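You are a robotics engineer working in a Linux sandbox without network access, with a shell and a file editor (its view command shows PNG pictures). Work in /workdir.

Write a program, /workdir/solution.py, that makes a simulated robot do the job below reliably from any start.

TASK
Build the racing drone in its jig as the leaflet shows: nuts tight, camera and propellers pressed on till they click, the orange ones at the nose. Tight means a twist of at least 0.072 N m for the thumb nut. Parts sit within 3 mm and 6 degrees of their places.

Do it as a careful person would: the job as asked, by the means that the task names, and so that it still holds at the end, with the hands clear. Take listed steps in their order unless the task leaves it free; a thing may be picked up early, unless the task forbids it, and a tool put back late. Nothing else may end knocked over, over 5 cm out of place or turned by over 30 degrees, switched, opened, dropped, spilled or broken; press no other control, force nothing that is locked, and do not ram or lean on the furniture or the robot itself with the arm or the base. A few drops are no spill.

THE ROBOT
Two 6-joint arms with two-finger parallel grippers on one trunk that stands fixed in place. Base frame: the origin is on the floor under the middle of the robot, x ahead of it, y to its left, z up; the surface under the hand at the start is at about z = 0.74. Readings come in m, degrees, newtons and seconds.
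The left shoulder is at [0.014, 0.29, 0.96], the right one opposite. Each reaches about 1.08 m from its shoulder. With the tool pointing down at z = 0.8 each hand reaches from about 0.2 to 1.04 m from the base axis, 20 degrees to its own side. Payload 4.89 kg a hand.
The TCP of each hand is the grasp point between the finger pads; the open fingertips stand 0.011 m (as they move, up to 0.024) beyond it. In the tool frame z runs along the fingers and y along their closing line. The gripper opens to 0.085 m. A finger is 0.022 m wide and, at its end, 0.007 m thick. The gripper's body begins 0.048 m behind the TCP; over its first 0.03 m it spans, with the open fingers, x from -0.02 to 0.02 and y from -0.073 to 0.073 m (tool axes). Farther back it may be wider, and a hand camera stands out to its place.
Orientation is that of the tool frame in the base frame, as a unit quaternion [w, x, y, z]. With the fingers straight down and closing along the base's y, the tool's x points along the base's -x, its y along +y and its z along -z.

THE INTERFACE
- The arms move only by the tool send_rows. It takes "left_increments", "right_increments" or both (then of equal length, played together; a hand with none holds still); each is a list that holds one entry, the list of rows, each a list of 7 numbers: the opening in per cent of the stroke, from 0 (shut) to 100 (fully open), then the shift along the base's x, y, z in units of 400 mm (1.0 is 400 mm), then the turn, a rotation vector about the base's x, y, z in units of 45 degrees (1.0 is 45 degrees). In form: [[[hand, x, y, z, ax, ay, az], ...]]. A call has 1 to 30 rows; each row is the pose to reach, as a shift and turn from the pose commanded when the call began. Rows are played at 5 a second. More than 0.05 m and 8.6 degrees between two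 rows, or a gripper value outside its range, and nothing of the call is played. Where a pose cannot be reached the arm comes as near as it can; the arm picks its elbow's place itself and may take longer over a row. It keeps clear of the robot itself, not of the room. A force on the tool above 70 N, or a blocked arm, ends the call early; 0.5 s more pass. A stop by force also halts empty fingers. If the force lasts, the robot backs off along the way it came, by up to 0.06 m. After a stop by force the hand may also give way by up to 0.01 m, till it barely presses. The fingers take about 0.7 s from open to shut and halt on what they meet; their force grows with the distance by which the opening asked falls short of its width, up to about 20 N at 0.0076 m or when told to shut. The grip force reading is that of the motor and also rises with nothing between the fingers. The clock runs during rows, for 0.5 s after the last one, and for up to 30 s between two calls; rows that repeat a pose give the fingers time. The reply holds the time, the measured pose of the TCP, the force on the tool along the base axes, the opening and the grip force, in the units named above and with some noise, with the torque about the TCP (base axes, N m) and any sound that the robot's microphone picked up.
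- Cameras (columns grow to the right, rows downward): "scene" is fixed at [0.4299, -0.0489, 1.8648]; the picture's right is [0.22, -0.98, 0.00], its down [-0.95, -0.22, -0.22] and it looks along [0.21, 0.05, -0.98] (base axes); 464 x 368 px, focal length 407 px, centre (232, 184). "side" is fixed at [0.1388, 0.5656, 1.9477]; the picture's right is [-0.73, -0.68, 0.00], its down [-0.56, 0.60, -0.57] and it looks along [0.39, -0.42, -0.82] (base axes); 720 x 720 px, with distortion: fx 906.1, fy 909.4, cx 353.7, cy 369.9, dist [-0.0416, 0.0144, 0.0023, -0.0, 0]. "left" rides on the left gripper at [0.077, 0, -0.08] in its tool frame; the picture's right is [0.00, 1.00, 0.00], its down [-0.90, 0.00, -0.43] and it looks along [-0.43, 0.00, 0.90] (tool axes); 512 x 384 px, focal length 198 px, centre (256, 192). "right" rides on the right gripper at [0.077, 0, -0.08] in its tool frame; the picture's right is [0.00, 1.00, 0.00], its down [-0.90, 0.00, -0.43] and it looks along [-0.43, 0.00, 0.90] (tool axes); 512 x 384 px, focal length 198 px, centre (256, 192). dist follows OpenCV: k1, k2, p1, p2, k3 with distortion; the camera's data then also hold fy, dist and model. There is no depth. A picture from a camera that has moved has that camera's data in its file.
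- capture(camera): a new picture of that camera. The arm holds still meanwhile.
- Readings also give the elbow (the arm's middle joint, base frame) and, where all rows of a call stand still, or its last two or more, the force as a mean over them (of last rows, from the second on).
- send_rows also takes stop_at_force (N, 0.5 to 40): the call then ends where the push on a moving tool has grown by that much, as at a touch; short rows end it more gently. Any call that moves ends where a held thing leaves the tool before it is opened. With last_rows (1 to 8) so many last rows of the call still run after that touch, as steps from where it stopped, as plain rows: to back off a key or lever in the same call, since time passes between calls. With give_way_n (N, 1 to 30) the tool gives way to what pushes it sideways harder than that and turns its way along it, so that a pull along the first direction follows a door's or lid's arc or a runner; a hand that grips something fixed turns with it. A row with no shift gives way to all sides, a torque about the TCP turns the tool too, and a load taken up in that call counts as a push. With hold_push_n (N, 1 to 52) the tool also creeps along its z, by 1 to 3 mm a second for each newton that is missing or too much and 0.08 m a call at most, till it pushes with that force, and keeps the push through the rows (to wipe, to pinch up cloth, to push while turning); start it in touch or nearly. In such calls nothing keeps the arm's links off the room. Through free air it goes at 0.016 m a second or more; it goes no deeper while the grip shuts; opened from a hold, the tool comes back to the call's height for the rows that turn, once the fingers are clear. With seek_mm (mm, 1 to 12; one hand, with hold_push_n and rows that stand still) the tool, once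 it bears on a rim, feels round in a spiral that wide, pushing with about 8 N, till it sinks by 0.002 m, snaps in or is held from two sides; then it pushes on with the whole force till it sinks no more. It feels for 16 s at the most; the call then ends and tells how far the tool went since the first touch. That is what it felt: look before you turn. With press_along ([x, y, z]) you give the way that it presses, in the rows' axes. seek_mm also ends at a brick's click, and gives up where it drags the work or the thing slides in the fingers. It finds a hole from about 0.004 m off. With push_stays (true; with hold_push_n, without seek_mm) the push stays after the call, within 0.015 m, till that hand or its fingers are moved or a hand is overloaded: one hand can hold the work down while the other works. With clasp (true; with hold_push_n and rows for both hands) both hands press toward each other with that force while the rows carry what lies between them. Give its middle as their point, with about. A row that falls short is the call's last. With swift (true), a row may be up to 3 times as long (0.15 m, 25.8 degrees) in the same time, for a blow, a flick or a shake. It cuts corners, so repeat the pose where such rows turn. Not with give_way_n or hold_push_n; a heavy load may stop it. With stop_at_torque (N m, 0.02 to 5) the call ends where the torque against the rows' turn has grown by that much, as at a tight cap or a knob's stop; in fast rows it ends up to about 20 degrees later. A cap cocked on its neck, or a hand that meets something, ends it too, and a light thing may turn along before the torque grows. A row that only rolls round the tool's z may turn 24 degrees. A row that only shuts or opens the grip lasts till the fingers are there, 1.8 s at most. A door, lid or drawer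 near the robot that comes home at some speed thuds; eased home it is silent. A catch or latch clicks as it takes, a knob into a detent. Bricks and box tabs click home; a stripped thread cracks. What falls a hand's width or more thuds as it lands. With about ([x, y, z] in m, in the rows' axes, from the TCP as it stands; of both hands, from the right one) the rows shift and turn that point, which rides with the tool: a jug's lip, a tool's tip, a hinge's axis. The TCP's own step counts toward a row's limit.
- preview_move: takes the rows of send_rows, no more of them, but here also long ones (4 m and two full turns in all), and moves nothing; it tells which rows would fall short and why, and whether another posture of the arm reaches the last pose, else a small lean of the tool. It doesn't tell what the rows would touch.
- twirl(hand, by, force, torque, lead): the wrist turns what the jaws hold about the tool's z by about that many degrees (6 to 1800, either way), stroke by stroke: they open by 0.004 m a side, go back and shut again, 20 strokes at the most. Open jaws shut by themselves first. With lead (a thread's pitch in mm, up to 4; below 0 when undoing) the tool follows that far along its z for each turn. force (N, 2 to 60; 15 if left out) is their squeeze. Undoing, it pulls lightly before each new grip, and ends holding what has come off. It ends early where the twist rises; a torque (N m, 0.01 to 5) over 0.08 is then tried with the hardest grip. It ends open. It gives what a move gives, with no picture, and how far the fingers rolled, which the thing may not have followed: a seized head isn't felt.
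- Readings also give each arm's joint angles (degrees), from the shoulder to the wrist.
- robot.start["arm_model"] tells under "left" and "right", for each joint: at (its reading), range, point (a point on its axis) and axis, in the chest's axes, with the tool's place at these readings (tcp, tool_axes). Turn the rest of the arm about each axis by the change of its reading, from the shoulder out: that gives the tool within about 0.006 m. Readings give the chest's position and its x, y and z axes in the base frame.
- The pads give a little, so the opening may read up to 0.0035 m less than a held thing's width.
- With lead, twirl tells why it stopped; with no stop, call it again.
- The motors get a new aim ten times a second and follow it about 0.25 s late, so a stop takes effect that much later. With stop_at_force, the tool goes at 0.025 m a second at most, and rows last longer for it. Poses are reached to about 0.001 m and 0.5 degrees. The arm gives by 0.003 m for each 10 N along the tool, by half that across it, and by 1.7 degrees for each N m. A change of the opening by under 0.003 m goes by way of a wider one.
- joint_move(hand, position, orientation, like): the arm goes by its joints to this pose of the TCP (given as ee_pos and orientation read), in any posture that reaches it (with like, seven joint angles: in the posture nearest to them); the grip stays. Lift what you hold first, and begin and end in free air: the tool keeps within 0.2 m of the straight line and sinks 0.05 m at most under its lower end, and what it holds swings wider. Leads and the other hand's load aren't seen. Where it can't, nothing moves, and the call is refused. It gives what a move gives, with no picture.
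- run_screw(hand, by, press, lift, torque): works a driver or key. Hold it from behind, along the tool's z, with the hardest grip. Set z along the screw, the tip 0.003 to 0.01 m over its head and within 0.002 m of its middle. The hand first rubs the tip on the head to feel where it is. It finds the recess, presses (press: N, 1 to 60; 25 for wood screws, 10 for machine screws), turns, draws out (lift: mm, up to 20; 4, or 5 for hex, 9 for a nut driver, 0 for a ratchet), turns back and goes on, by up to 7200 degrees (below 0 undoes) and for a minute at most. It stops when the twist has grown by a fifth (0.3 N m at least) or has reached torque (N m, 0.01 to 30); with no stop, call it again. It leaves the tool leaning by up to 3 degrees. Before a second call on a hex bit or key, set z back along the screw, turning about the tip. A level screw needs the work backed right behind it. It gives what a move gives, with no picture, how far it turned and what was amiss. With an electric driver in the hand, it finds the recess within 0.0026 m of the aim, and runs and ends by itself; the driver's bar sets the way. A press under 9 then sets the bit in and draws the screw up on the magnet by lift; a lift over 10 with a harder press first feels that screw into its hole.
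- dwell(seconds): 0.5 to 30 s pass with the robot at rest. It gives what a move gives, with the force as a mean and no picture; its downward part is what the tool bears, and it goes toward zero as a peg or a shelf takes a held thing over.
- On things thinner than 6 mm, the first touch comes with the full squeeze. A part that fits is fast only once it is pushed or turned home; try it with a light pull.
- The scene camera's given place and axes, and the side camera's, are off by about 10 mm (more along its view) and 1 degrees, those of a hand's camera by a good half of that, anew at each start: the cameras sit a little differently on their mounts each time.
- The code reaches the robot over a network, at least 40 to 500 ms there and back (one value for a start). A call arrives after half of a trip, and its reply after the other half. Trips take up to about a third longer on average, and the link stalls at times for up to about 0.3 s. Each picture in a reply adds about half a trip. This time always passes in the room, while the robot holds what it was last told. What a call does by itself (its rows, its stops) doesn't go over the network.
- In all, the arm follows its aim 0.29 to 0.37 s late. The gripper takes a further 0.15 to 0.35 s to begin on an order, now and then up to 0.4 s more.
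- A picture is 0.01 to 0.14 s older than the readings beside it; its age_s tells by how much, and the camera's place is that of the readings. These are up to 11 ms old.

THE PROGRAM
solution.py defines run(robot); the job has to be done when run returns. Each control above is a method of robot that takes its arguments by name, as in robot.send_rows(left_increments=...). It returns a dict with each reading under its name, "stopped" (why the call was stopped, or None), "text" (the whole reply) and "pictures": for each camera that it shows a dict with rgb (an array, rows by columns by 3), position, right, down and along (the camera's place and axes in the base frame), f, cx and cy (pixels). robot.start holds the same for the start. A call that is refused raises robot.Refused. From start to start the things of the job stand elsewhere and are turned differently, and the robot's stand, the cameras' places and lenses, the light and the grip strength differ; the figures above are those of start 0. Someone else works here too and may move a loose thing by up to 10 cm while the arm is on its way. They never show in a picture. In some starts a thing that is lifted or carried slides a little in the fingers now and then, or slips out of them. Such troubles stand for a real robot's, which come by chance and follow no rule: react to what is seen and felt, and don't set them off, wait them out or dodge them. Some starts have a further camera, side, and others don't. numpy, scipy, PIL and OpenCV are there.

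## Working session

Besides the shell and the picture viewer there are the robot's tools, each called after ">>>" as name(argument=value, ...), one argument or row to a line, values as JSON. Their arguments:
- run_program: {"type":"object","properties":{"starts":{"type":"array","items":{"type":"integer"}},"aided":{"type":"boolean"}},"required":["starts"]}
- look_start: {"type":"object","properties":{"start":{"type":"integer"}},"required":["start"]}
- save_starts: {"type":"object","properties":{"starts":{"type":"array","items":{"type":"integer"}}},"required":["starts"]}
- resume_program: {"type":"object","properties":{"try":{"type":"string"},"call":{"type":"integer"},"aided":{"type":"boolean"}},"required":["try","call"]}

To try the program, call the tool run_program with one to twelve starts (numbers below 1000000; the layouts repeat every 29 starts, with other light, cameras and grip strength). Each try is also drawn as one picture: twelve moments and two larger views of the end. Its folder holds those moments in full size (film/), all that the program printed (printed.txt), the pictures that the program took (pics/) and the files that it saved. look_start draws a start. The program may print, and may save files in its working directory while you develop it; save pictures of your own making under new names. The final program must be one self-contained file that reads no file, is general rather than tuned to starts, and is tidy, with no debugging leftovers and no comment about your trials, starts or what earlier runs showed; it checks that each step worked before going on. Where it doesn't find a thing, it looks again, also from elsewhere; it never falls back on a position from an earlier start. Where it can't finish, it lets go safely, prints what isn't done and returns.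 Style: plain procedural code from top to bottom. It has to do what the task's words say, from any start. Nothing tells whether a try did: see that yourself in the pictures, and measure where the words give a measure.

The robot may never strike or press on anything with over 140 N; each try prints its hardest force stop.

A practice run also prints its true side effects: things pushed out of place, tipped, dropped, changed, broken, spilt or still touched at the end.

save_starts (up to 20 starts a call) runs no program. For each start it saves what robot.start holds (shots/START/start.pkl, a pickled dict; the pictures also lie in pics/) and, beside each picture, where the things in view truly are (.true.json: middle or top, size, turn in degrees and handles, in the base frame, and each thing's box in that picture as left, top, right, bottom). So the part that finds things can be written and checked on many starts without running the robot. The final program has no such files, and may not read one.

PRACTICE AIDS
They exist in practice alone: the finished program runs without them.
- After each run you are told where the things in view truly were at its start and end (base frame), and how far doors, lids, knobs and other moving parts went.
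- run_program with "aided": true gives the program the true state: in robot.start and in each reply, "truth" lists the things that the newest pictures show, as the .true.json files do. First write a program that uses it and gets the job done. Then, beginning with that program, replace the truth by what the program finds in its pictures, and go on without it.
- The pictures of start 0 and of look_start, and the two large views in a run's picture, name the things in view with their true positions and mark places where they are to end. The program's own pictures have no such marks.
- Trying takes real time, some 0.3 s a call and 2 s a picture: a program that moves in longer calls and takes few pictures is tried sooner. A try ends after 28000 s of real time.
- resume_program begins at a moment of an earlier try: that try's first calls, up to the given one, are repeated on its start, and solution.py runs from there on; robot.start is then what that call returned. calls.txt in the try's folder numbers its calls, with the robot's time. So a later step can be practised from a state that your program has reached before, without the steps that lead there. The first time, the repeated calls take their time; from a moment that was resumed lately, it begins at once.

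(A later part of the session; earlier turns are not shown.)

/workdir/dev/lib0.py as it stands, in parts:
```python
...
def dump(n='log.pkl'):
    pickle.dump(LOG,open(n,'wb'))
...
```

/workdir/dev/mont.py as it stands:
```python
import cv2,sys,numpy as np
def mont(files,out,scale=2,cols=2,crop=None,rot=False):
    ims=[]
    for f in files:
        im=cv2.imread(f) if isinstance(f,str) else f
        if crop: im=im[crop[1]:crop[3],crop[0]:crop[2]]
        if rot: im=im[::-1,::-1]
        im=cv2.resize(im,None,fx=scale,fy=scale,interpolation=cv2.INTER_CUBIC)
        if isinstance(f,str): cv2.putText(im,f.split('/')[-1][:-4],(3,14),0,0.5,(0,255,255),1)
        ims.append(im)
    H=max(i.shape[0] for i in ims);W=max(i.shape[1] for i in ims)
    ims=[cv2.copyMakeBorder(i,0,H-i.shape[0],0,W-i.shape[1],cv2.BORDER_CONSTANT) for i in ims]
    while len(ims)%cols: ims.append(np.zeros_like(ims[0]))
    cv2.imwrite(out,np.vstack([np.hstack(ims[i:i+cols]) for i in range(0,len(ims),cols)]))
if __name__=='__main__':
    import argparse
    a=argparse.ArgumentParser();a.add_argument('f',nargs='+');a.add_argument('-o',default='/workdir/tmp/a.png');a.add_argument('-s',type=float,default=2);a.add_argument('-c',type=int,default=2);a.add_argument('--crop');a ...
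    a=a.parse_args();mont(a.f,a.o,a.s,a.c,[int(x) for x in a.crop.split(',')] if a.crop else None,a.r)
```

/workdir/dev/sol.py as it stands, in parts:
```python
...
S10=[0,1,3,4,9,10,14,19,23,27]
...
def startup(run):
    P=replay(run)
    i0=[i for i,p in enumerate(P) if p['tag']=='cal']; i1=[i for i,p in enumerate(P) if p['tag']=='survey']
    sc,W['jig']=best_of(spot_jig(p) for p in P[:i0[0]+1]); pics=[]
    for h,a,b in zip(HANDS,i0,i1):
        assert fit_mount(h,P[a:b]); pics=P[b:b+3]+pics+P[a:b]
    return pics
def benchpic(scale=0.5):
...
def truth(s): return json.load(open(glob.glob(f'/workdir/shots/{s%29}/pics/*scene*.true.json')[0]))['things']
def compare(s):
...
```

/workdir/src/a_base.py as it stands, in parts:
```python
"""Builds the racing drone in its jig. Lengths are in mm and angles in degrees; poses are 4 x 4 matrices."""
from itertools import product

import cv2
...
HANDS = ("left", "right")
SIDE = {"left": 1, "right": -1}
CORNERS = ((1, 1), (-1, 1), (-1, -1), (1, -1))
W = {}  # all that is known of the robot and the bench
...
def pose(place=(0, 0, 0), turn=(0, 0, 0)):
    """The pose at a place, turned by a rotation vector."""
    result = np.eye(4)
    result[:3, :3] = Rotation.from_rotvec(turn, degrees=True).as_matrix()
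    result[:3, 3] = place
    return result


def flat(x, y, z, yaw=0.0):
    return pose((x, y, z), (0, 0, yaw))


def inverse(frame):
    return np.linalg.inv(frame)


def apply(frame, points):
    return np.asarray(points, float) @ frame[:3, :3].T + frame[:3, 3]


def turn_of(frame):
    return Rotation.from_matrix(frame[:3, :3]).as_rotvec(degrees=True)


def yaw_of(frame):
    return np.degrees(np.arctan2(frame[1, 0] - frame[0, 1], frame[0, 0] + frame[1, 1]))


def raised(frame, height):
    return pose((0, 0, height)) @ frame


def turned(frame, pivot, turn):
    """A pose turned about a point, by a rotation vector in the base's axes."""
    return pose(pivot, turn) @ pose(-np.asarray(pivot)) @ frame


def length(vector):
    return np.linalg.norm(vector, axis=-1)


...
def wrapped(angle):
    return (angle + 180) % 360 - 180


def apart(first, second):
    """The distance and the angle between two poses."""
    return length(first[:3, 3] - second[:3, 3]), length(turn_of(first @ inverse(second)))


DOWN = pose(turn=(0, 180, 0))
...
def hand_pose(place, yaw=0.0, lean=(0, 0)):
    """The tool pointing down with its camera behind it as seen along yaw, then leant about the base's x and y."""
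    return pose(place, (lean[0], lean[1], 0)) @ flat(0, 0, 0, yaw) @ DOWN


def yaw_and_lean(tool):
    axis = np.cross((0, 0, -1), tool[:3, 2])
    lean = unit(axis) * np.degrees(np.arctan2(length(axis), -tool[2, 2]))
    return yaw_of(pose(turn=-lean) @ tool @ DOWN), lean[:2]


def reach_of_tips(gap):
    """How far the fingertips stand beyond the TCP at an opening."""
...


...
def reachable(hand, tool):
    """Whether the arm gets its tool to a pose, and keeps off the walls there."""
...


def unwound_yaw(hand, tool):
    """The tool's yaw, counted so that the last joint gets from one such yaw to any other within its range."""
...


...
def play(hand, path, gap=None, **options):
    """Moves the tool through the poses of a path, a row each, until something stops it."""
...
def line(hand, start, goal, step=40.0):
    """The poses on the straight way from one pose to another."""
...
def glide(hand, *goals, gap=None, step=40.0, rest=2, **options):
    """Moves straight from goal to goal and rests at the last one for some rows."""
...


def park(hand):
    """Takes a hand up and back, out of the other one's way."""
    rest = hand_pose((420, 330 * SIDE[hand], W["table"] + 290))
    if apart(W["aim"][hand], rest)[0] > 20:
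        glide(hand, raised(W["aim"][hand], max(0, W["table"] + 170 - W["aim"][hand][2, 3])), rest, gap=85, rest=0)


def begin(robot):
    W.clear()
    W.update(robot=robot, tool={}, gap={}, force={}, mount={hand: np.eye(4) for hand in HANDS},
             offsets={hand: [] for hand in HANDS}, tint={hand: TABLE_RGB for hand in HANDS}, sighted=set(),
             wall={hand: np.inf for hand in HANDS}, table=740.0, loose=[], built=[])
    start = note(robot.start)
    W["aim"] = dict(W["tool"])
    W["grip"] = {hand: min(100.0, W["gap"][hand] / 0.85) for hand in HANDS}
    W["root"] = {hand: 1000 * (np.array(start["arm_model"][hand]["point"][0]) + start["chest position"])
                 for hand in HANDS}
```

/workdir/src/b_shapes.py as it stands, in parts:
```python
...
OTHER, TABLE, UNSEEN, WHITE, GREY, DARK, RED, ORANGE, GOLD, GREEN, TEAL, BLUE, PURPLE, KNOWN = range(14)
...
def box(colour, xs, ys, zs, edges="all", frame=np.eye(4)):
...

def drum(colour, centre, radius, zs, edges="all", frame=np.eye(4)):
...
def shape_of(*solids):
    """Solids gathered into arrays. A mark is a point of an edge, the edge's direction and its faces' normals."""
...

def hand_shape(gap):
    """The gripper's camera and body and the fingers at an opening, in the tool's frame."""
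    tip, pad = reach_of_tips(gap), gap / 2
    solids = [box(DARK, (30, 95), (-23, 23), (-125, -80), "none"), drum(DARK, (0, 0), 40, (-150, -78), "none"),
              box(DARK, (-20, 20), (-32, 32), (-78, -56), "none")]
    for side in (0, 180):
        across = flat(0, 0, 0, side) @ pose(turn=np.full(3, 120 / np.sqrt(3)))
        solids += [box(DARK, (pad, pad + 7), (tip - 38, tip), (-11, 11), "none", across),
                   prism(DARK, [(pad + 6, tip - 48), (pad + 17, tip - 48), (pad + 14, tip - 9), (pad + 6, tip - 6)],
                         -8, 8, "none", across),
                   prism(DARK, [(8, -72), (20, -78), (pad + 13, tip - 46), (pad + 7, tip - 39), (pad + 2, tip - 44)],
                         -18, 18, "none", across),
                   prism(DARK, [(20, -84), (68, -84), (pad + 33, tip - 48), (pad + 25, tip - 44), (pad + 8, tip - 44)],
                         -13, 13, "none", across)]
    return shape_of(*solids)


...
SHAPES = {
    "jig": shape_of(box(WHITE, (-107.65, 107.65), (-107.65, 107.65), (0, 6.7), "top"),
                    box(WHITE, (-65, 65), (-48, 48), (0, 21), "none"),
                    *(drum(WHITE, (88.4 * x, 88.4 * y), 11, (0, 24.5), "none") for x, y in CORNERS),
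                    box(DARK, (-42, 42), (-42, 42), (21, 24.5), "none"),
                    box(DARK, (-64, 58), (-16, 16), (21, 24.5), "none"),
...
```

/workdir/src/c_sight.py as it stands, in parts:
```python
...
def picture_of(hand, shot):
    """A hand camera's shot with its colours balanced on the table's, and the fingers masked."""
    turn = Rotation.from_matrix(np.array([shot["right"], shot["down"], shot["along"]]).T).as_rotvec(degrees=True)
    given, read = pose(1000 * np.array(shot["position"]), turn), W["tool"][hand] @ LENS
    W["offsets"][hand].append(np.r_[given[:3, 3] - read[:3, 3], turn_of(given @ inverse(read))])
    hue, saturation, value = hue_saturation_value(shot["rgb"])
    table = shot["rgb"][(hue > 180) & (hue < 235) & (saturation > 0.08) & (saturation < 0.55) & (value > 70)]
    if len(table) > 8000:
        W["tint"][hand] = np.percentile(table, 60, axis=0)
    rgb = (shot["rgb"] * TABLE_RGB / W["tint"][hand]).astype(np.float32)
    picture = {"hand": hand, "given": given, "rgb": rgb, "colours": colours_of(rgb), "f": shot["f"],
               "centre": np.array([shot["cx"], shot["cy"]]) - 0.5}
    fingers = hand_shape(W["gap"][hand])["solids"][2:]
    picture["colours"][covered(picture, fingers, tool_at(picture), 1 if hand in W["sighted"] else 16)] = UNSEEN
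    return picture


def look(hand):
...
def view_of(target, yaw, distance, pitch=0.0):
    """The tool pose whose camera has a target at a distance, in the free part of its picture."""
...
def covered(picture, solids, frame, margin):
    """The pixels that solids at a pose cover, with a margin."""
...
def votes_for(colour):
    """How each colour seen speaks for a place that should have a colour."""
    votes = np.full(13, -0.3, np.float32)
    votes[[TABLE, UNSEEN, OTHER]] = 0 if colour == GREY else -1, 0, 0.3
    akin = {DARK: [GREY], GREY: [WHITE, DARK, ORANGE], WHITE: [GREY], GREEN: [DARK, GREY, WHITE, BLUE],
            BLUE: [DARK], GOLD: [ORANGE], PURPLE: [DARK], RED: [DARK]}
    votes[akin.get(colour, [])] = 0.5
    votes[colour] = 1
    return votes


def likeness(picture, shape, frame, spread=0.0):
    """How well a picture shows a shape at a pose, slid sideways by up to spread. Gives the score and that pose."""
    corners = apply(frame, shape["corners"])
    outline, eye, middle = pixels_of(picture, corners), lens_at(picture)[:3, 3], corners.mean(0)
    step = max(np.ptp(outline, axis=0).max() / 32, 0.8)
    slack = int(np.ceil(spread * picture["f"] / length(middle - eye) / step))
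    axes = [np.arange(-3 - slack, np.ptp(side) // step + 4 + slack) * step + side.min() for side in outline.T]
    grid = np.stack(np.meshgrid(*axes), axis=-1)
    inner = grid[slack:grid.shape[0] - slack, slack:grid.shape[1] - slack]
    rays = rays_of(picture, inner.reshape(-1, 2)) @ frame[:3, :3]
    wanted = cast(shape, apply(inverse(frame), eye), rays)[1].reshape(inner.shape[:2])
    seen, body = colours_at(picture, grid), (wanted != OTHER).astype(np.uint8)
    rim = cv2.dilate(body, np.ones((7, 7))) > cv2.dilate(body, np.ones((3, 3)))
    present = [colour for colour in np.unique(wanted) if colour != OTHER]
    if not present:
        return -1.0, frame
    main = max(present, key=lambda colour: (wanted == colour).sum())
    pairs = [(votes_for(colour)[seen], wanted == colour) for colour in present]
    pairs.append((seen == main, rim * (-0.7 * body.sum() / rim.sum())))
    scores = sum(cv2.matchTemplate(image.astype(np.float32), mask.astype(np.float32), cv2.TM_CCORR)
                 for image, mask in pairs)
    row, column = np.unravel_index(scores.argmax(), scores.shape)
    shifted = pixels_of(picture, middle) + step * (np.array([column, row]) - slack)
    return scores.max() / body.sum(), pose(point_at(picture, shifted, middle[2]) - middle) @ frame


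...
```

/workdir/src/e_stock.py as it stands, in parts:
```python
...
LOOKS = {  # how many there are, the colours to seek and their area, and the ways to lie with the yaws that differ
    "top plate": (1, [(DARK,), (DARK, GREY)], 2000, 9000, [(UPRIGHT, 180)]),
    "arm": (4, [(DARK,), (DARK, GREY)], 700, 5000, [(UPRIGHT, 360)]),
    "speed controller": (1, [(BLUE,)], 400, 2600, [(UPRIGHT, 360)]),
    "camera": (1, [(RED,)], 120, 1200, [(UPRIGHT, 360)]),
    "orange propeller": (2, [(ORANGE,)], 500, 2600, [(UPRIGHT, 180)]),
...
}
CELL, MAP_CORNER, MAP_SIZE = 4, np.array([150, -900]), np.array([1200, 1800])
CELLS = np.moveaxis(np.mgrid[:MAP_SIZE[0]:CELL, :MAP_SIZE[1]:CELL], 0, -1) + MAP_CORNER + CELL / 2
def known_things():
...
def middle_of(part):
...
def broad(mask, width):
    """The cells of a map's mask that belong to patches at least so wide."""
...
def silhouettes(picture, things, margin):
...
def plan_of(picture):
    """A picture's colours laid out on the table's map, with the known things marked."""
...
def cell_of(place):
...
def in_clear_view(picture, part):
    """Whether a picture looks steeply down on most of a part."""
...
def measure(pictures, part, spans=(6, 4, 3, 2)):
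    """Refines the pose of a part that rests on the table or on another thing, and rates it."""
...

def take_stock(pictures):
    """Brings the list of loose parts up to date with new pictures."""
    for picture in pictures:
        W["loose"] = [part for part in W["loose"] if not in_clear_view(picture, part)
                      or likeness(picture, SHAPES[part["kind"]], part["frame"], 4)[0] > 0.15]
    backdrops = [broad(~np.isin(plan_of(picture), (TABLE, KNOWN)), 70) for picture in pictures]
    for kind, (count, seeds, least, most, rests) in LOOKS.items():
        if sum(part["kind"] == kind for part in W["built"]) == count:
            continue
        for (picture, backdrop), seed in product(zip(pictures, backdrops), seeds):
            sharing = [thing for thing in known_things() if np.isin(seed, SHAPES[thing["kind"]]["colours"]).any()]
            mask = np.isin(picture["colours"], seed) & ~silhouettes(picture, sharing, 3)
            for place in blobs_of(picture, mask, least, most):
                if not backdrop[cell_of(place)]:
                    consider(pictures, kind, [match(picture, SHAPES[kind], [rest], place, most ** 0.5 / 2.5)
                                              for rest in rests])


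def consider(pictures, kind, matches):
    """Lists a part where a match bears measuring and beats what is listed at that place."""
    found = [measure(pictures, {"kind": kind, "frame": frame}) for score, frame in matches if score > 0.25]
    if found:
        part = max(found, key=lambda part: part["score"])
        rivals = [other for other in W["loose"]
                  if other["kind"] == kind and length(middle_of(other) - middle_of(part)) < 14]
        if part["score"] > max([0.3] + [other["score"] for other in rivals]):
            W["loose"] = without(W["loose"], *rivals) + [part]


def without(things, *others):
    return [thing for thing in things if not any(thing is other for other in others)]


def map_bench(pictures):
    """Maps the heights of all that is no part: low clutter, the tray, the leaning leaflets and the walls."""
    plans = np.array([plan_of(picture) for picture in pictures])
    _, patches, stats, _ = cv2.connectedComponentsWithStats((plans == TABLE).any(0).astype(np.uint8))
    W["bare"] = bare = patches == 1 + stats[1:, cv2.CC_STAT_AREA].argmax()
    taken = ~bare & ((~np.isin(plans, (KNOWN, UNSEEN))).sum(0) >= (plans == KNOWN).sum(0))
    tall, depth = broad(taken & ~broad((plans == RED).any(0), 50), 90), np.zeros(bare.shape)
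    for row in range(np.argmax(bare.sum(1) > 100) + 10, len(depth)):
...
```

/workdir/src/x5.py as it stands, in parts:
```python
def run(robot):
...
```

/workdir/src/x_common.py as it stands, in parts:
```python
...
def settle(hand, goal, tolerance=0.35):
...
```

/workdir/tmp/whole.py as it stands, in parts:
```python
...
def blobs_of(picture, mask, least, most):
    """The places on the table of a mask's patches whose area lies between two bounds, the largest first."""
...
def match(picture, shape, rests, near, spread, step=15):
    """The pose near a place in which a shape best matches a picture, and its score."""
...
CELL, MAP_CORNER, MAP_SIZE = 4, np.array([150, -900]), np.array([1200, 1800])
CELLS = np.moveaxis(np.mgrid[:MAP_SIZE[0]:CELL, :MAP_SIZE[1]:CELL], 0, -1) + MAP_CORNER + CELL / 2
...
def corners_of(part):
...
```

View /workdir/tmp/a.png

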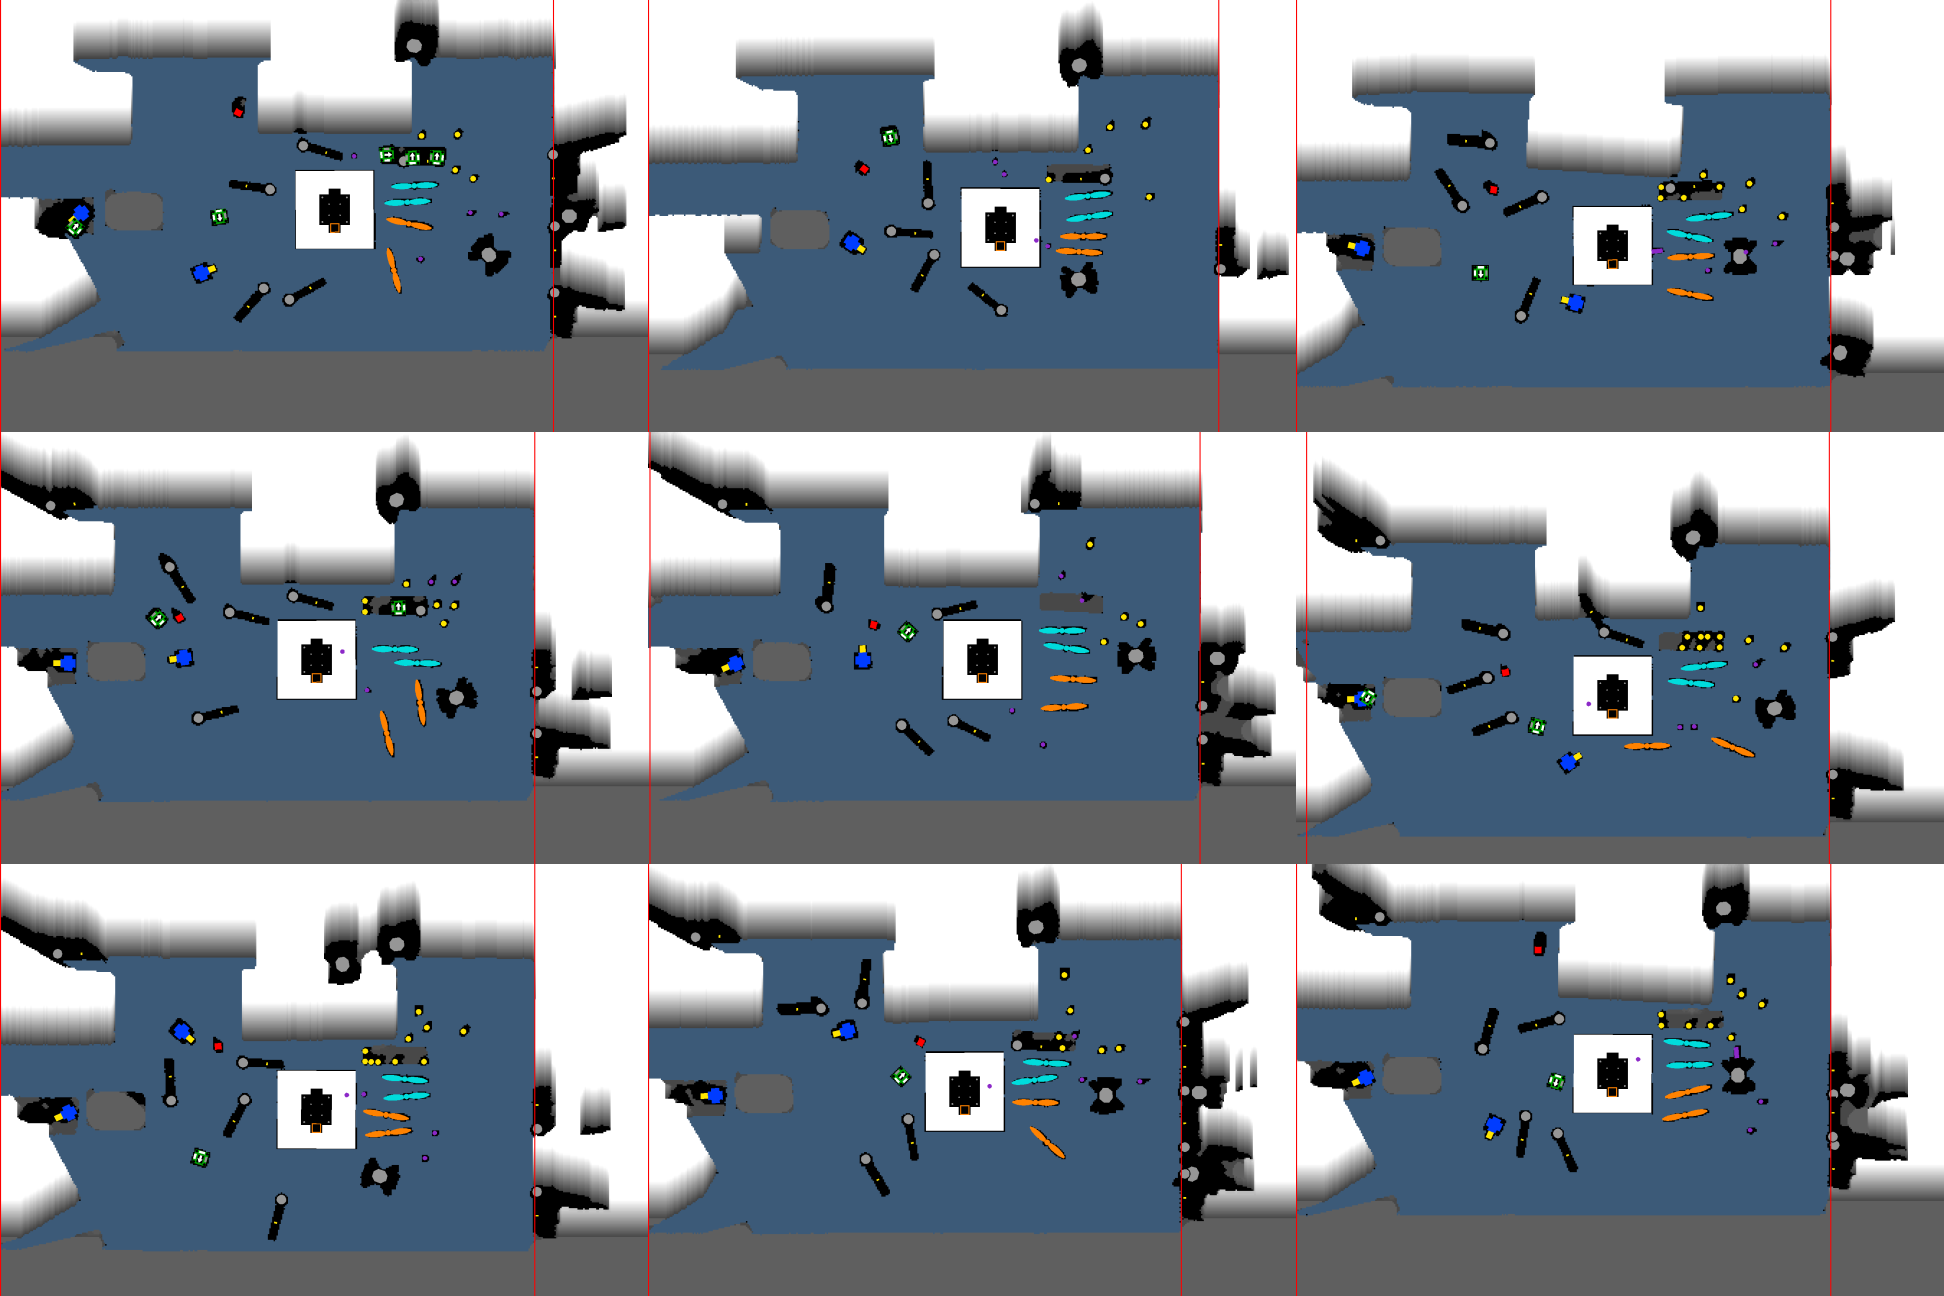

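```bash
cd /workdir; python3 - <<'E'
s=open('src/c_sight.py').read()
s=s.replace("0 if colour == GREY else -1, 0, 0.3","0 if colour == GREY else -1, 0, 0.2").replace("GREEN: [DARK, GREY, WHITE, BLUE]","GREEN: [DARK, GREY, OTHER, BLUE]")
s=s.replace('''    votes[akin.get(colour, [])] = 0.5
''','''    votes[akin.get(colour, [])] = 0.8 if colour == GREEN else 0.5
''')
s=s.replace('''    pairs.append((seen == main, rim * (-0.7 * body.sum() / rim.sum())))''','''    pairs.append((votes_for(main).clip(0)[seen], rim * (-body.sum() / rim.sum())))''')
s=s.replace('''    rim = cv2.dilate(body, np.ones((7, 7))) > cv2.dilate(body, np.ones((3, 3)))''','''    rim = cv2.dilate(body, np.ones((9, 9))) > cv2.dilate(body, np.ones((5, 5)))''')
s=s.replace("np.arange(-3 - slack, np.ptp(side) // step + 4 + slack)","np.arange(-4 - slack, np.ptp(side) // step + 5 + slack)")
open('src/c_sight.py','w').write(s)
s=open('src/e_stock.py').read()
s=s.replace('''    for kind, (count, seeds, least, most, rests) in LOOKS.items():
        if sum(part["kind"] == kind for part in W["built"]) == count:
            continue
        for (picture, backdrop), seed in product(zip(pictures, backdrops), seeds):''','''    for kind, (count, seeds, least, most, rests) in LOOKS.items():
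        count -= len(of_kind(W["built"], kind))
        for seed, (picture, backdrop) in product(seeds if count else [], zip(pictures, backdrops)):
            if seed != seeds[0] and sum(part["score"] > SURE for part in of_kind(W["loose"], kind)) >= count:
                break''')
s=s.replace('''                                              for rest in rests])
''','''                                              for rest in rests])
        ranked = sorted(of_kind(W["loose"], kind), key=lambda part: -part["score"])
        W["loose"] = without(W["loose"], *(part for part in ranked[count:] if part["score"] < SURE or not count))
''')
s=s.replace('''[other for other in W["loose"]
                  if other["kind"] == kind and length(middle_of(other) - middle_of(part)) < 14]''','''[other for other in of_kind(W["loose"], kind) if length(middle_of(other) - middle_of(part)) < 14]''')
s=s.replace('''def without(''','''def of_kind(things, kind):
    return [thing for thing in things if thing["kind"] == kind]


def without(''')
s=s.replace("CELL, MAP_CORNER,","SURE = 0.55\nCELL, MAP_CORNER,")
s=s.replace('''backdrops = [broad(~np.isin(plan_of(picture), (TABLE, KNOWN)), 70) for picture in pictures]''','''backdrops = [broad(~np.isin(plan_of(picture), (TABLE, KNOWN)), 70) for picture in pictures]''')
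open('src/e_stock.py','w').write(s)
E
cat > dev/t5.py <<'E'
from sol import *
import sol, collections
ims=[]; T=collections.defaultdict(list); F=collections.defaultdict(list)
m0=sol.measure; seen=[]
def m1(*a,**k):
    r=m0(*a,**k); seen.append(dict(r)); return r
sol.measure=m1
for s in S10:
    pics=startup(f'010_start{s}'); t=time.time(); seen.clear()
    take_stock(pics[:6]); t1=time.time()-t; map_bench(pics)
    miss={k:v[0]-sum(p['kind']==k for p in W['loose']) for k,v in LOOKS.items()}
    for p in W['loose']: T[p['kind']].append(round(float(p['score']),2))
    for p in seen:
        if all(length(middle_of(p)-middle_of(q))>25 for q in of_kind(W['loose'],p['kind'])): F[p['kind']].append(round(float(p['score']),2))
    tr={t['name']:t['yaw'] for t in truth(s)}
    print(s,'missing',{k:v for k,v in miss.items() if v},compare(s),[round(wrapped(yaw_of(p['frame'])-tr[k]-90)) for k in ('flight controller','speed controller') for p in of_kind(W['loose'],k)],round(t1,1),round(time.time()-t-t1,1))
    ims.append(benchpic(0.36))
    pickle.dump({k:v for k,v in W.items() if k!='robot'},open(f'/workdir/tmp/W{s}.pkl','wb'))
for k in T: print(k,sorted(T[k])[:8],'| false',len(F[k]),sorted(F[k])[::-1][:6])
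mont(ims[:9],'/workdir/tmp/a.png',1,3)
E
cd dev; python3 t5.py
```

```text
/workdir/tmp/whole.py:462: RuntimeWarning: overflow encountered in scalar negative
  pairs.append((votes_for(main).clip(0)[seen], rim * (-body.sum() / rim.sum())))
Traceback (most recent call last):
  File "/workdir/dev/t5.py", line 9, in <module>
    pics=startup(f'010_start{s}'); t=time.time(); seen.clear()
  File "/workdir/dev/sol.py", line 65, in startup
    assert fit_mount(h,P[a:b]); pics=P[b:b+3]+pics+P[a:b]
           ~~~~~~~~~^^^^^^^^^^
  File "/workdir/tmp/whole.py", line 594, in fit_mount
    frame, mount, met = fit(pictures, SHAPES["jig"], frame, (10, 10, height, 0, 0, 3, 8, 8, 10, 1, 1, 1),
                        ~~~^^^^^^^^^^^^^^^^^^^^^^^^^^^^^^^^^^^^^^^^^^^^^^^^^^^^^^^^^^^^^^^^^^^^^^^^^^^^^^
  File "/workdir/tmp/whole.py", line 504, in fit
    axes = pose(apply(frame, shape["corners"]).mean(0)) if axes is None else axes
                ~~~~~^^^^^^^^^^^^^^^^^^^^^^^^^
  File "/workdir/tmp/whole.py", line 34, in apply
    return np.asarray(points, float) @ frame[:3, :3].T + frame[:3, 3]
                                       ~~~~~^^^^^^^^
TypeError: 'NoneType' object is not subscriptable
```

```bash
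cd /workdir; sed -i 's|rim \* (-body.sum() / rim.sum())|rim * -(body.sum() / rim.sum())|' src/c_sight.py; cd dev; python3 t5.py
```

```text
0 missing {} [('arm', array([512., 198., 757.]), array([  28. , -145.4,    0. ]))] [1, 0] 11.8 0.8
1 missing {} [] [0, 0] 10.1 0.9
3 missing {} [] [0, 1] 10.3 0.8
4 missing {'arm': -1} [] [0, 1] 7.7 0.5
9 missing {} [] [0, -1] 7.2 0.6
10 missing {} [] [0, 0] 8.3 0.6
14 missing {} [] [0, 0] 6.7 0.5
19 missing {} [('arm', array([488., 271., 757.]), array([ 104.3, -100.2,    0. ])), ('arm', array([946., 466., 757.]), array([  65. , -163.7,    0. ])), ('standoff', array([ 869., -285.,  765.]), array([ 1.9, -0.2, -3.9]))] [0, -1] 9.5 0.7
23 missing {} [] [0, 1] 8.7 0.6
27 missing {'arm': -1} [] [0, 2] 8.3 0.7
top plate [0.55, 0.62, 0.63, 0.75, 0.76, 0.79, 0.8, 0.83] | false 18 [0.41, 0.41, 0.41, 0.4, 0.36, 0.34]
arm [0.57, 0.58, 0.59, 0.6, 0.61, 0.62, 0.62, 0.63] | false 36 [0.55, 0.53, 0.52, 0.52, 0.52, 0.51]
speed controller [0.54, 0.56, 0.56, 0.69, 0.72, 0.72, 0.76, 0.77] | false 12 [0.45, 0.42, 0.41, 0.36, 0.36, 0.34]
camera [0.58, 0.61, 0.62, 0.67, 0.67, 0.68, 0.7, 0.77] | false 0 []
orange propeller [0.61, 0.65, 0.66, 0.67, 0.68, 0.69, 0.7, 0.7] | false 0 []
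teal propeller [0.73, 0.75, 0.76, 0.76, 0.78, 0.79, 0.81, 0.81] | false 0 []
standoff [0.55, 0.57, 0.61, 0.62, 0.63, 0.67, 0.68, 0.73] | false 1 [0.5]
nut [0.34, 0.41, 0.44, 0.45, 0.47, 0.5, 0.5, 0.54] | false 17 [0.44, 0.38, 0.23, 0.22, 0.22, 0.19]
flight controller [0.37, 0.4, 0.42, 0.43, 0.48, 0.49, 0.52, 0.52] | false 5 [0.22, 0.21, 0.16, -0.1, -0.21]
```

```bash
cd /workdir; python3 - <<'E'
s=open('src/e_stock.py').read()
a=s.index('def take_stock'); b=s.index('def of_kind')
s=s[:a]+'''def take_stock(pictures):
    """Brings the list of loose parts up to date with new pictures."""
    for picture in pictures:
        W["loose"] = [part for part in W["loose"] if not in_clear_view(picture, part)
                      or likeness(picture, SHAPES[part["kind"]], part["frame"], 4)[0] > 0.15]
    for picture in pictures:
        picture["backdrop"] = broad(~np.isin(plan_of(picture), (TABLE, KNOWN)), 70)
    for kind, (count, seeds, least, most, rests) in LOOKS.items():
        count -= len(of_kind(W["built"], kind))
        for seed, picture in product(seeds, pictures):
            if not count or (GREY in seed and len(of_kind(W["loose"], kind)) >= count):
                break
            sharing = [thing for thing in known_things() if np.isin(seed, SHAPES[thing["kind"]]["colours"]).any()]
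            mask = np.isin(picture["colours"], seed) & ~silhouettes(picture, sharing, 3)
            for place in blobs_of(picture, mask, least, most):
                if not picture["backdrop"][cell_of(place)]:
                    matches = [match(picture, SHAPES[kind], [rest], place, most ** 0.5 / 2.5) for rest in rests]
                    consider(pictures, kind, [frame for score, frame in matches
                                              if score > 0.25 and stands_out(picture, kind, frame)])
        ranked = sorted(of_kind(W["loose"], kind), key=lambda part: -part["score"])
        W["loose"] = without(W["loose"], *(part for part in ranked[count:] if part["score"] < SURE or not count))


def stands_out(picture, kind, frame):
    """Whether a match has a colour of its own, or the table or known things all round it."""
    solids = SHAPES[kind]["solids"]
    ring = covered(picture, solids, frame, 6) & ~covered(picture, solids, frame, 3)
    ring &= ~silhouettes(picture, known_things(), 2) & (picture["colours"] != UNSEEN)
    return solids[0]["colour"] in (RED, TEAL, PURPLE) or (picture["colours"][ring] != TABLE).sum() <= 0.25 * ring.sum()


def consider(pictures, kind, frames):
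    """Lists the best of some matches of one patch, if it bears measuring and beats what is listed at that place."""
    if frames:
        part = max((measure(pictures, {"kind": kind, "frame": frame}) for frame in frames), key=lambda part: part["score"])
        rivals = [other for other in of_kind(W["loose"], kind) if length(middle_of(other) - middle_of(part)) < 14]
        if part["score"] > max([0.27] + [other["score"] for other in rivals]):
            W["loose"] = without(W["loose"], *rivals) + [part]


'''+s[b:]
open('src/e_stock.py','w').write(s)
E
cd dev; python3 t5.py; cat > t8.py <<'E'
from sol import *
import cProfile,pstats
pics=startup('010_start4'); take_stock(pics[:6])
cProfile.run('for p in pics[6:12]: take_stock([p])','/tmp/p'); pstats.Stats('/tmp/p').sort_stats('cumtime').print_stats(14)
E
python3 t8.py | tail -20 | cut -c1-120
```

```text
0 missing {} [] [1, 0] 8.5 0.7
1 missing {} [] [0, 0] 6.9 0.7
3 missing {} [] [0, 1] 9.1 1.2
4 missing {} [] [0, 1] 9.1 0.6
9 missing {} [] [0, -1] 8.1 0.5
10 missing {} [] [0, 0] 9.3 0.8
14 missing {} [] [0, 0] 10.5 0.8
19 missing {} [('standoff', array([ 869., -285.,  765.]), array([ 1.9, -0.2, -3.9]))] [0, -1] 9.1 1.3
23 missing {} [] [0, 1] 8.5 0.9
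27 missing {} [] [0, 2] 7.9 0.8
top plate [0.55, 0.62, 0.63, 0.75, 0.76, 0.79, 0.8, 0.83] | false 0 []
arm [0.51, 0.51, 0.52, 0.61, 0.62, 0.63, 0.63, 0.64] | false 0 []
speed controller [0.54, 0.56, 0.56, 0.69, 0.72, 0.72, 0.76, 0.77] | false 0 []
camera [0.58, 0.61, 0.62, 0.67, 0.67, 0.68, 0.7, 0.77] | false 0 []
orange propeller [0.61, 0.65, 0.66, 0.67, 0.68, 0.69, 0.7, 0.7] | false 0 []
teal propeller [0.73, 0.75, 0.76, 0.76, 0.78, 0.79, 0.81, 0.81] | false 0 []
standoff [0.55, 0.57, 0.61, 0.62, 0.63, 0.67, 0.68, 0.73] | false 1 [0.5]
nut [0.34, 0.41, 0.44, 0.45, 0.47, 0.5, 0.5, 0.54] | false 1 [0.16]
flight controller [0.37, 0.4, 0.42, 0.43, 0.48, 0.49, 0.52, 0.52] | false 1 [-0.1]
   Ordered by: cumulative time
   List reduced from 228 to 14 due to restriction <14>

   ncalls  tottime  percall  cumtime  percall filename:lineno(function)
        1    0.000    0.000    2.225    2.225 {built-in method builtins.exec}
        1    0.000    0.000    2.225    2.225 <string>:1(<module>)
        6    0.014    0.002    2.224    0.371 /workdir/tmp/whole.py:708(take_stock)
      122    0.051    0.000    0.747    0.006 /workdir/tmp/whole.py:444(likeness)
       10    0.004    0.000    0.736    0.074 /workdir/tmp/whole.py:550(match)
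       60    0.025    0.000    0.521    0.009 /workdir/tmp/whole.py:670(silhouettes)
      492    0.055    0.000    0.505    0.001 /workdir/tmp/whole.py:422(covered)
  346/158    0.002    0.000    0.443    0.003 {built-in method builtins.max}
     2888    0.117    0.000    0.392    0.000 /workdir/tmp/whole.py:399(pixels_of)
       48    0.023    0.000    0.351    0.007 /workdir/tmp/whole.py:534(blobs_of)
     1587    0.048    0.000    0.292    0.000 /workdir/tmp/whole.py:404(rays_of)
     1465    0.019    0.000    0.276    0.000 /workdir/tmp/whole.py:409(point_at)
        6    0.003    0.000    0.266    0.044 /workdir/tmp/whole.py:677(plan_of)
       10    0.000    0.000    0.258    0.026 /workdir/tmp/whole.py:546(best_of)
```

```bash
cd /workdir; python3 - <<'E'
s=open('src/b_shapes.py').read()
s=s.replace('''    """The gripper's camera and body and the fingers at an opening, in the tool's frame."""
    tip, pad = reach_of_tips(gap), gap / 2
    solids = [box(DARK, (30, 95), (-23, 23), (-125, -80), "none"), drum(DARK, (0, 0), 40, (-150, -78), "none"),
              box(DARK, (-20, 20), (-32, 32), (-78, -56), "none")]''','''    """The wrist, the gripper's camera and body and the fingers at an opening, in the tool's frame."""
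    tip, pad = reach_of_tips(gap), gap / 2
    solids = [drum(DARK, (0, 0), 46, (-290, -150), "none"), box(DARK, (30, 95), (-23, 23), (-125, -80), "none"),
              drum(DARK, (0, 0), 40, (-150, -78), "none"), box(DARK, (-20, 20), (-32, 32), (-78, -56), "none")]''')
s=s.replace('''def hand_shape(gap):''','''def skin_of(shape):
    """Points all over a shape's solids, closer together on the small ones."""
    points = []
    for solid in shape["solids"]:
        foot, top = np.split(solid["corners"], 2)
        step = np.clip(np.ptp(solid["corners"], axis=0).min() / 4, 3.5, 12)
        ends = np.hstack([foot, top])
        rim = np.vstack([np.linspace(first, second, int(length((second - first)[:3]) / step) + 1, endpoint=False)
                         for first, second in zip(ends, np.roll(ends, -1, 0))])
        points += list(np.linspace(rim[:, :3], rim[:, 3:], int(length(top[0] - foot[0]) / step) + 2))
        rings = int(-(solid["faces"][2:] @ np.append(foot.mean(0), 1)).max() / step)
        points += [ring.reshape(-1, 3) for ring in np.linspace(ends.mean(0), rim, rings + 1, endpoint=False)]
    return np.vstack(points)


def hand_shape(gap):''')
s+='''SKINS = {kind: skin_of(shape) for kind, shape in SHAPES.items()}
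'''
open('src/b_shapes.py','w').write(s)
s=open('src/c_sight.py').read()
s=s.replace('hand_shape(W["gap"][hand])["solids"][2:]','hand_shape(W["gap"][hand])["solids"][3:]')
open('src/c_sight.py','w').write(s)
s=open('src/a_base.py').read()
s=s.replace("from itertools import product\n","from functools import lru_cache\nfrom itertools import product\n")
s=s.replace('''def park(hand):''','''def settle(hand, goal, tolerance):
    """Brings the tool closely to a pose. The arm ignores very small steps, so it backs off and comes again."""
    for attempt in range(5):
        distance, angle = apart(W["tool"][hand], goal)
        if distance < tolerance and angle < 0.45:
            break
        if attempt:
            miss = 0.7 * (W["tool"][hand][:3, 3] - goal[:3, 3])
            W["aim"][hand] = pose(miss) @ turned(goal, goal[:3, 3], 0.7 * turn_of(W["tool"][hand] @ inverse(goal)))
        play(hand, [raised(goal @ flat(0, 0, 0, 1.3), 3), goal, goal, goal])
    return apart(W["tool"][hand], goal)[0] < 2


def lower(hand, height, force=3.0):
    """Goes straight down to a height or until it touches. Tells whether it touched."""
    drop = W["tool"][hand][2, 3] - height
    return bool(glide(hand, raised(W["aim"][hand], -drop), step=4, rest=1, stop_at_force=force)["stopped"])


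def squeeze(hand, gap):
    """Opens or shuts the fingers and waits for them."""
    return play(hand, [W["aim"][hand]] * 4, gap)


def park(hand):''')
s=s.replace("loose=[], built=[])","loose=[], built=[], load={hand: None for hand in HANDS})")
open('src/a_base.py','w').write(s)
E
cat > src/f_plan.py <<'E'


# ---------------------------------------------------------------- room to work

FIXED, OPENING, TRAVEL_HEIGHT = -1, 9.0, 88.0
MARGINS = ((1.5, np.inf), (3, 22), (6, 8), (11, 2))  # a sideways margin, and the cost of not having it
AROUND = np.array([(np.cos(angle), np.sin(angle)) for angle in np.arange(8) * np.pi / 4])


def draw_relief():
    """Maps the height of all that stands on the table, and which loose part is on top."""
    heights, owners = np.zeros(MAP_SIZE, np.float32), np.full(MAP_SIZE, FIXED, np.int16)
    things = known_things()
    solids = [(apply(thing["frame"], solid["corners"]), max(number - len(things) + len(W["loose"]), FIXED))
              for number, thing in enumerate(things) for solid in SHAPES[thing["kind"]]["solids"]]
    for corners, owner in sorted(solids, key=lambda solid: solid[0][:, 2].max()):
        outline = cv2.convexHull(np.rint(corners[:, 1::-1] - MAP_CORNER[::-1]).astype(np.int32))
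        cv2.fillConvexPoly(heights, outline, corners[:, 2].max() - W["table"])
        cv2.fillConvexPoly(owners, outline, owner)
    owners[W["bench"] > heights] = FIXED
    W.update(heights=np.maximum(heights, W["bench"]), owners=owners, drawn=list(W["loose"]))


def struck_by(points, margin, part):
    """The owners of all that reaches up to some points, within a sideways margin, but for one part."""
    cells = np.rint(points[:, :2] - MAP_CORNER).astype(int).clip(12, MAP_SIZE - 13)
    (first, left), (last, right) = cells.min(0) - 12, cells.max(0) + 13
    low = points[:, 2] - W["table"] - 0.3 < W["heights"][first:last, left:right].max()
    rows, columns = np.moveaxis(cells[low, None] + np.rint(margin * AROUND).astype(int), -1, 0)
    struck = W["heights"][rows, columns] > points[low, 2:] - W["table"] - 0.3
    return {owner for owner in np.unique(W["owners"][rows, columns][struck])
            if owner == FIXED or W["drawn"][owner] is not part}


@lru_cache(None)
def hand_points(width):
    """Points on the hand, both shut on a width and opened from it."""
    return np.vstack([skin_of(hand_shape(width + OPENING)), skin_of(shape_of(*hand_shape(width)["solids"][4::4]))])


def overhead(tool, points):
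    """The pose above another one, in which points that ride on the tool are at travelling height."""
    return raised(tool, max(0, W["table"] + TRAVEL_HEIGHT - apply(tool, points)[:, 2].min()))


def cost_of_pose(hand, tool, width, part):
    """What it costs to have the hand at a pose, and the loose parts that are in the way there."""
    if not (reachable(hand, tool) and reachable(hand, raised(tool, TRAVEL_HEIGHT))):
        return np.inf, []
    points = apply(tool, hand_points(width))
    for margin, cost in MARGINS:
        owners = struck_by(points, margin, part)
        if owners and cost == np.inf and FIXED not in owners:
            return 150 * len(owners), [W["drawn"][owner] for owner in owners]
        if owners:
            return cost, []
    return 0, []


def crowding(part, frame, margin, height):
    """The loose parts that would touch a part at a pose, higher up than a height."""
    points = apply(raised(frame, height), SKINS[part["kind"]])
    return [W["drawn"][owner] for owner in struck_by(points, 1, part) | struck_by(points, margin, part)
            if owner != FIXED]


def travel(hand, goal, gap=None):
    """Takes a hand up, across and down to a pose, round the leaflets, with the other hand out of its way."""
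    for other in HANDS:
        if other != hand:
            park(other)
    draw_relief()
    load, points = W["load"][hand], hand_points(round(max(W["gap"][hand] - OPENING, 1)))[::3]
    if load:
        points = np.vstack([points, apply(inverse(load["hold"]), SKINS[load["kind"]][::3])])
    ends = [overhead(tool, points) for tool in (W["aim"][hand], goal)]
    for back in (0, 60, 120, 200):
        way = [ends[0], *(pose((-back, 0, 0)) @ end for end in ends if back), ends[1]]
        path = [tool for first, second in zip(way, way[1:]) for tool in line(hand, first, second, 20)]
        if not any(struck_by(apply(raised(tool, -4), points), 3 if back else 8, None)
                   or not reachable(hand, tool) for tool in path[1:-2]):
            break
    else:
        way = ends
    stops = [tool for tool, before in zip(way + [goal], [W["aim"][hand]] + way) if max(apart(tool, before)) > 0.5]
    if stops or gap is not None:
        glide(hand, *stops, gap=gap)
    return apart(W["tool"][hand], goal)[0] < 10


def view(target, distance, hands=HANDS):
    """A picture of a place, from the handiest pose in reach. Gives None where there is no such pose."""
    draw_relief()
    options = []
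    for hand, yaw, pitch in product(hands, range(-150, 180, 30), (0, 15, 30, 45)):
        tool = view_of(target, yaw, distance, pitch)
        if reachable(hand, tool):
            options.append((cost_of_going(hand, tool) + pitch, hand, tool))
    for _, hand, tool in sorted(options, key=lambda option: option[0]):
        if not struck_by(apply(raised(tool, -10), hand_points(76)), 11, None):
            return look(hand) if travel(hand, tool, 85) else None
    return None


# ---------------------------------------------------------------- choosing a grip

ALL_ROUND = range(0, 360, 15)
GRIPS = {  # the place along the part, the width there, the height of the tips and the hand's yaws
    "arm": [(83, 16, 1.2, (0, 180))],
    "speed controller": [(0, 42, 1.0, (0, 180))],
    "flight controller": [(0, 38, 1.0, (0, 90, 180, 270))],
    "camera": [(0, 18, 10, (0, 180))],
    "standoff": [(0, 12, 20, ALL_ROUND)],
    "top plate": [(0, 36, 4.2, (0, 180)), (0, 40, 4.2, (90, 270))],
    "nut": [(0, 15, 2.5, ALL_ROUND)],
    "orange propeller": [(0, 14, 9.5, range(0, 360, 30))],
    "teal propeller": [(0, 14, 9.5, range(0, 360, 30))],
}
ROUGH_GRIPS = {"arm": [(125, 26, 11, ALL_ROUND)], "camera": [(-4.4, 27, 10, (90, 270))]}  # only to shift a part
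LYING_GRIPS = {"standoff": [(0, 12, 1.2, (0, 180))]}


def hold_at(along, width, height, yaw, pitch):
    """The tool's pose in a part's frame. Pitched fingers have their lower corner near the place of the grip."""
    slope = np.radians(pitch)
    ahead = 11 * np.cos(slope) * np.clip(pitch / 25, -0.7, 0.7)
    return (flat(along, 0, 0, yaw) @ pose((ahead, 0, height + 11 * abs(np.sin(slope))), (0, -pitch, 0)) @ DOWN
            @ pose((0, 0, -reach_of_tips(width))))


def is_upright(part):
    return part["frame"][2, 2] > 0.9


def holds_on(part, pitches, rough):
    """The ways to hold a part as it lies: a cost, the width and the tool's pose in the part's frame."""
    grips, level = GRIPS[part["kind"]] + ROUGH_GRIPS.get(part["kind"], []) * rough, np.eye(4)
    if not is_upright(part):
        grips, (x, y, _), axis = LYING_GRIPS[part["kind"]] * rough, middle_of(part), part["frame"][:3, 2]
        heading = np.degrees(np.arctan2(axis[1], axis[0]))
        level = inverse(part["frame"]) @ flat(x, y, corners_of(part)[:, 2].min(), heading)
    return [(abs(pitch) * (1.2 if pitch > 0 else 1.4), width, level @ hold_at(along, width, height, yaw, pitch))
            for along, width, height, yaws in grips for yaw in yaws for pitch in pitches]


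def cost_of_turning(hand, first, second):
    return abs(unwound_yaw(hand, first) - unwound_yaw(hand, second)) / 25


def cost_of_going(hand, tool):
    wrong_side = max(0, (W["jig"][1, 3] - tool[1, 3]) * SIDE[hand])
    return cost_of_turning(hand, W["aim"][hand], tool) + (apart(W["aim"][hand], tool)[0] + 5 * wrong_side) / 150


def best_move(parts, goals, pitches, rough=False):
    """The cheapest way to take one of some parts to one of some poses, or None."""
    starts = [(cost + cost_of_going(hand, part["frame"] @ hold) + 30 * part.get("failures", 0), part, hand, width, hold)
              for part in parts for cost, width, hold in holds_on(part, pitches, rough) for hand in HANDS
              if reachable(hand, part["frame"] @ hold)]
    best, known = {"cost": np.inf}, {}
    for cost, part, hand, width, hold in sorted(starts, key=lambda start: start[0]):
        if cost >= best["cost"]:
            break
        taking, first = cost_of_pose(hand, part["frame"] @ hold, width, part)
        for goal in goals if cost + taking < best["cost"] else []:
            key = hand, id(part), width, *np.round(goal @ hold, 1).ravel()
            if key not in known:
                known[key] = cost_of_pose(hand, goal @ hold, width, part)
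            total = cost + taking + known[key][0]
            if total < best["cost"]:
                total += cost_of_turning(hand, part["frame"] @ hold, goal @ hold)
            if total < best["cost"]:
                best = {"cost": total, "part": part, "hand": hand, "width": width, "hold": hold, "goal": goal,
                        "in the way": first + known[key][1]}
    return best if "part" in best else None


def free_spots(part):
    """Poses on the bare table with room all round for a part, those near the jig first."""
    empty = W["bare"] & (W["heights"].reshape(-1, CELL, W["bare"].shape[1], CELL).max((1, 3)) == 0)
    room = CELL * cv2.distanceTransform(empty.astype(np.uint8), cv2.DIST_L2, 5)
    corners = SHAPES[part["kind"]]["corners"]
    middle = (corners.min(0) + corners.max(0)) / 2 * (1, 1, 0)
    places = CELLS[room > length((corners - middle)[:, :2]).max() + 30]
    handy = (3 * W["jig"][:2, 3] + middle_of(part)[:2]) / 4 - (120, 0)
    spots = []
    while len(places) and len(spots) < 6:
        spots.append(places[length(places - handy).argmin()])
        places = places[length(places - spots[-1]) > 70]
    return [[flat(x, y, W["table"], yaw) @ pose(-middle) for yaw in range(0, 360, 30)] for x, y in spots]


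def move_aside(part, seats=None):
    """A move that stands a part on a free spot, if possible one from which it can go to a seat."""
    pitches = (0, 12, 24, 36, 48, 60, -12, -24, -36, -48, -60) if is_upright(part) else (35, -55, 45, -45)
    for goals in free_spots(part):
        if seats:
            goals = [goal for goal in goals if best_move([{"kind": part["kind"], "frame": goal}], seats, (0,))]
        move = best_move([part], goals, pitches, rough=True) if goals else None
        if move:
            return move
    return None
E
cat > dev/t9.py <<'E'
from sol import *
print({k:len(v) for k,v in SKINS.items()},len(hand_points(16)))
def seats_of(kind):
    J=W['jig']
    if kind=='arm': return [[J@flat(0,0,24.5,y)] for y in (-45,45,-135,135)]
    if kind=='speed controller': return [[J@flat(0,0,29.5)]]
    if kind=='flight controller': return [[J@flat(0,0,38.5)]]
    if kind=='camera': return [[J@flat(-50.8,0,24.5)]]
    if kind=='standoff': return [[J@flat(34*x,34*y,29.5,a) for a in range(0,360,15)] for x,y in CORNERS]
    if kind=='top plate': return [[J@flat(0,0,59.5,a) for a in (0,180)]]
    if kind=='nut': return [[J@flat(34*x,34*y,62.5,a) for a in range(0,360,15)] for x,y in CORNERS]
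    return [[J@flat(0,0,0,y)@flat(125,0,49.5,a) for a in (0,180)] for y in ((135,-135) if kind[0]=='o' else (45,-45))]
for s in S10:
    W.clear(); W.update(pickle.load(open(f'/workdir/tmp/W{s}.pkl','rb'))); W['load']={h:None for h in HANDS}; W['aim']={h:hand_pose((420,330*SIDE[h],1030)) for h in HANDS}
    o=[]; t0=time.time()
    for kind in ('arm','speed controller','flight controller','camera','standoff','top plate','nut','orange propeller','teal propeller'):
        for seats in seats_of(kind):
            for k in range(4):
                draw_relief(); parts=of_kind(W['loose'],kind)
                m=best_move(parts,seats,(0,) if kind=='nut' else (0,8,16,-8,-16)); aside=False
                if m is None:
                    aside=True
                    for p in parts:
                        m=move_aside(p,seats)
                        if m: break
                if m is None: o.append(kind[:4]+':NONE'); break
                way=m['in the way']+crowding(m['part'],m['part']['frame'],2,10)+([] if aside else crowding(m['part'],m['goal'],5,0))
                if way: m=move_aside(way[0]); aside=True
                if m is None: o.append(kind[:4]+':BLOCKED'); break
                lean=length(yaw_and_lean(m['part']['frame']@m['hold'])[1])
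                if aside or lean>1 or m['cost']>25: o.append(f"{'*' if aside else ''}{m['part']['kind'][:4]}{m['hand'][0]}:{lean:.0f}/{m['cost']:.0f}")
                m['part']['frame']=m['goal']; W['aim'][m['hand']]=m['goal']@m['hold']
                if not aside: W['loose']=without(W['loose'],m['part']); W['built'].append(m['part']); break
    print(s,*o,round(time.time()-t0,1))
E
cd dev; python3 t9.py
```

```text
{'jig': 25398, 'arm': 1956, 'speed controller': 2082, 'flight controller': 1408, 'camera': 348, 'standoff': 224, 'top plate': 2870, 'nut': 160, 'orange propeller': 848, 'teal propeller': 848} 5386
0 *arml:12/21 *camel:24/33 stanr:8/20 stanr:8/23 *nutr:12/18 *nutr:12/25 tealr:8/13 43.0
1 *fligl:12/20 stanr:8/21 *nutr:12/19 *nutr:12/18 58.4
3 stanr:8/24 stan:NONE *nutr:24/35 78.0
4 tealr:8/13 16.1
9 armr:16/40 stanr:8/22 *nutr:24/34 *nutr:12/20 27.6
10 top r:8/17 *nutr:24/35 20.9
14 *stanr:0/3 18.0
19 *arml:12/21 *stanr:24/35 *nutr:24/36 *nutr:12/20 tealr:8/13 45.2
23 *stanr:0/6 came:NONE stan:NONE top :BLOCKED *nutr:24/33 *nutr:12/18 *nutr:12/19 tealr:16/26 92.5
27 arml:8/22 arml:8/20 *arml:36/48 *stanl:0/2 stanr:8/22 stanr:8/19 top r:16/26 *nutr:24/34 tealr:8/16 16.7
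```

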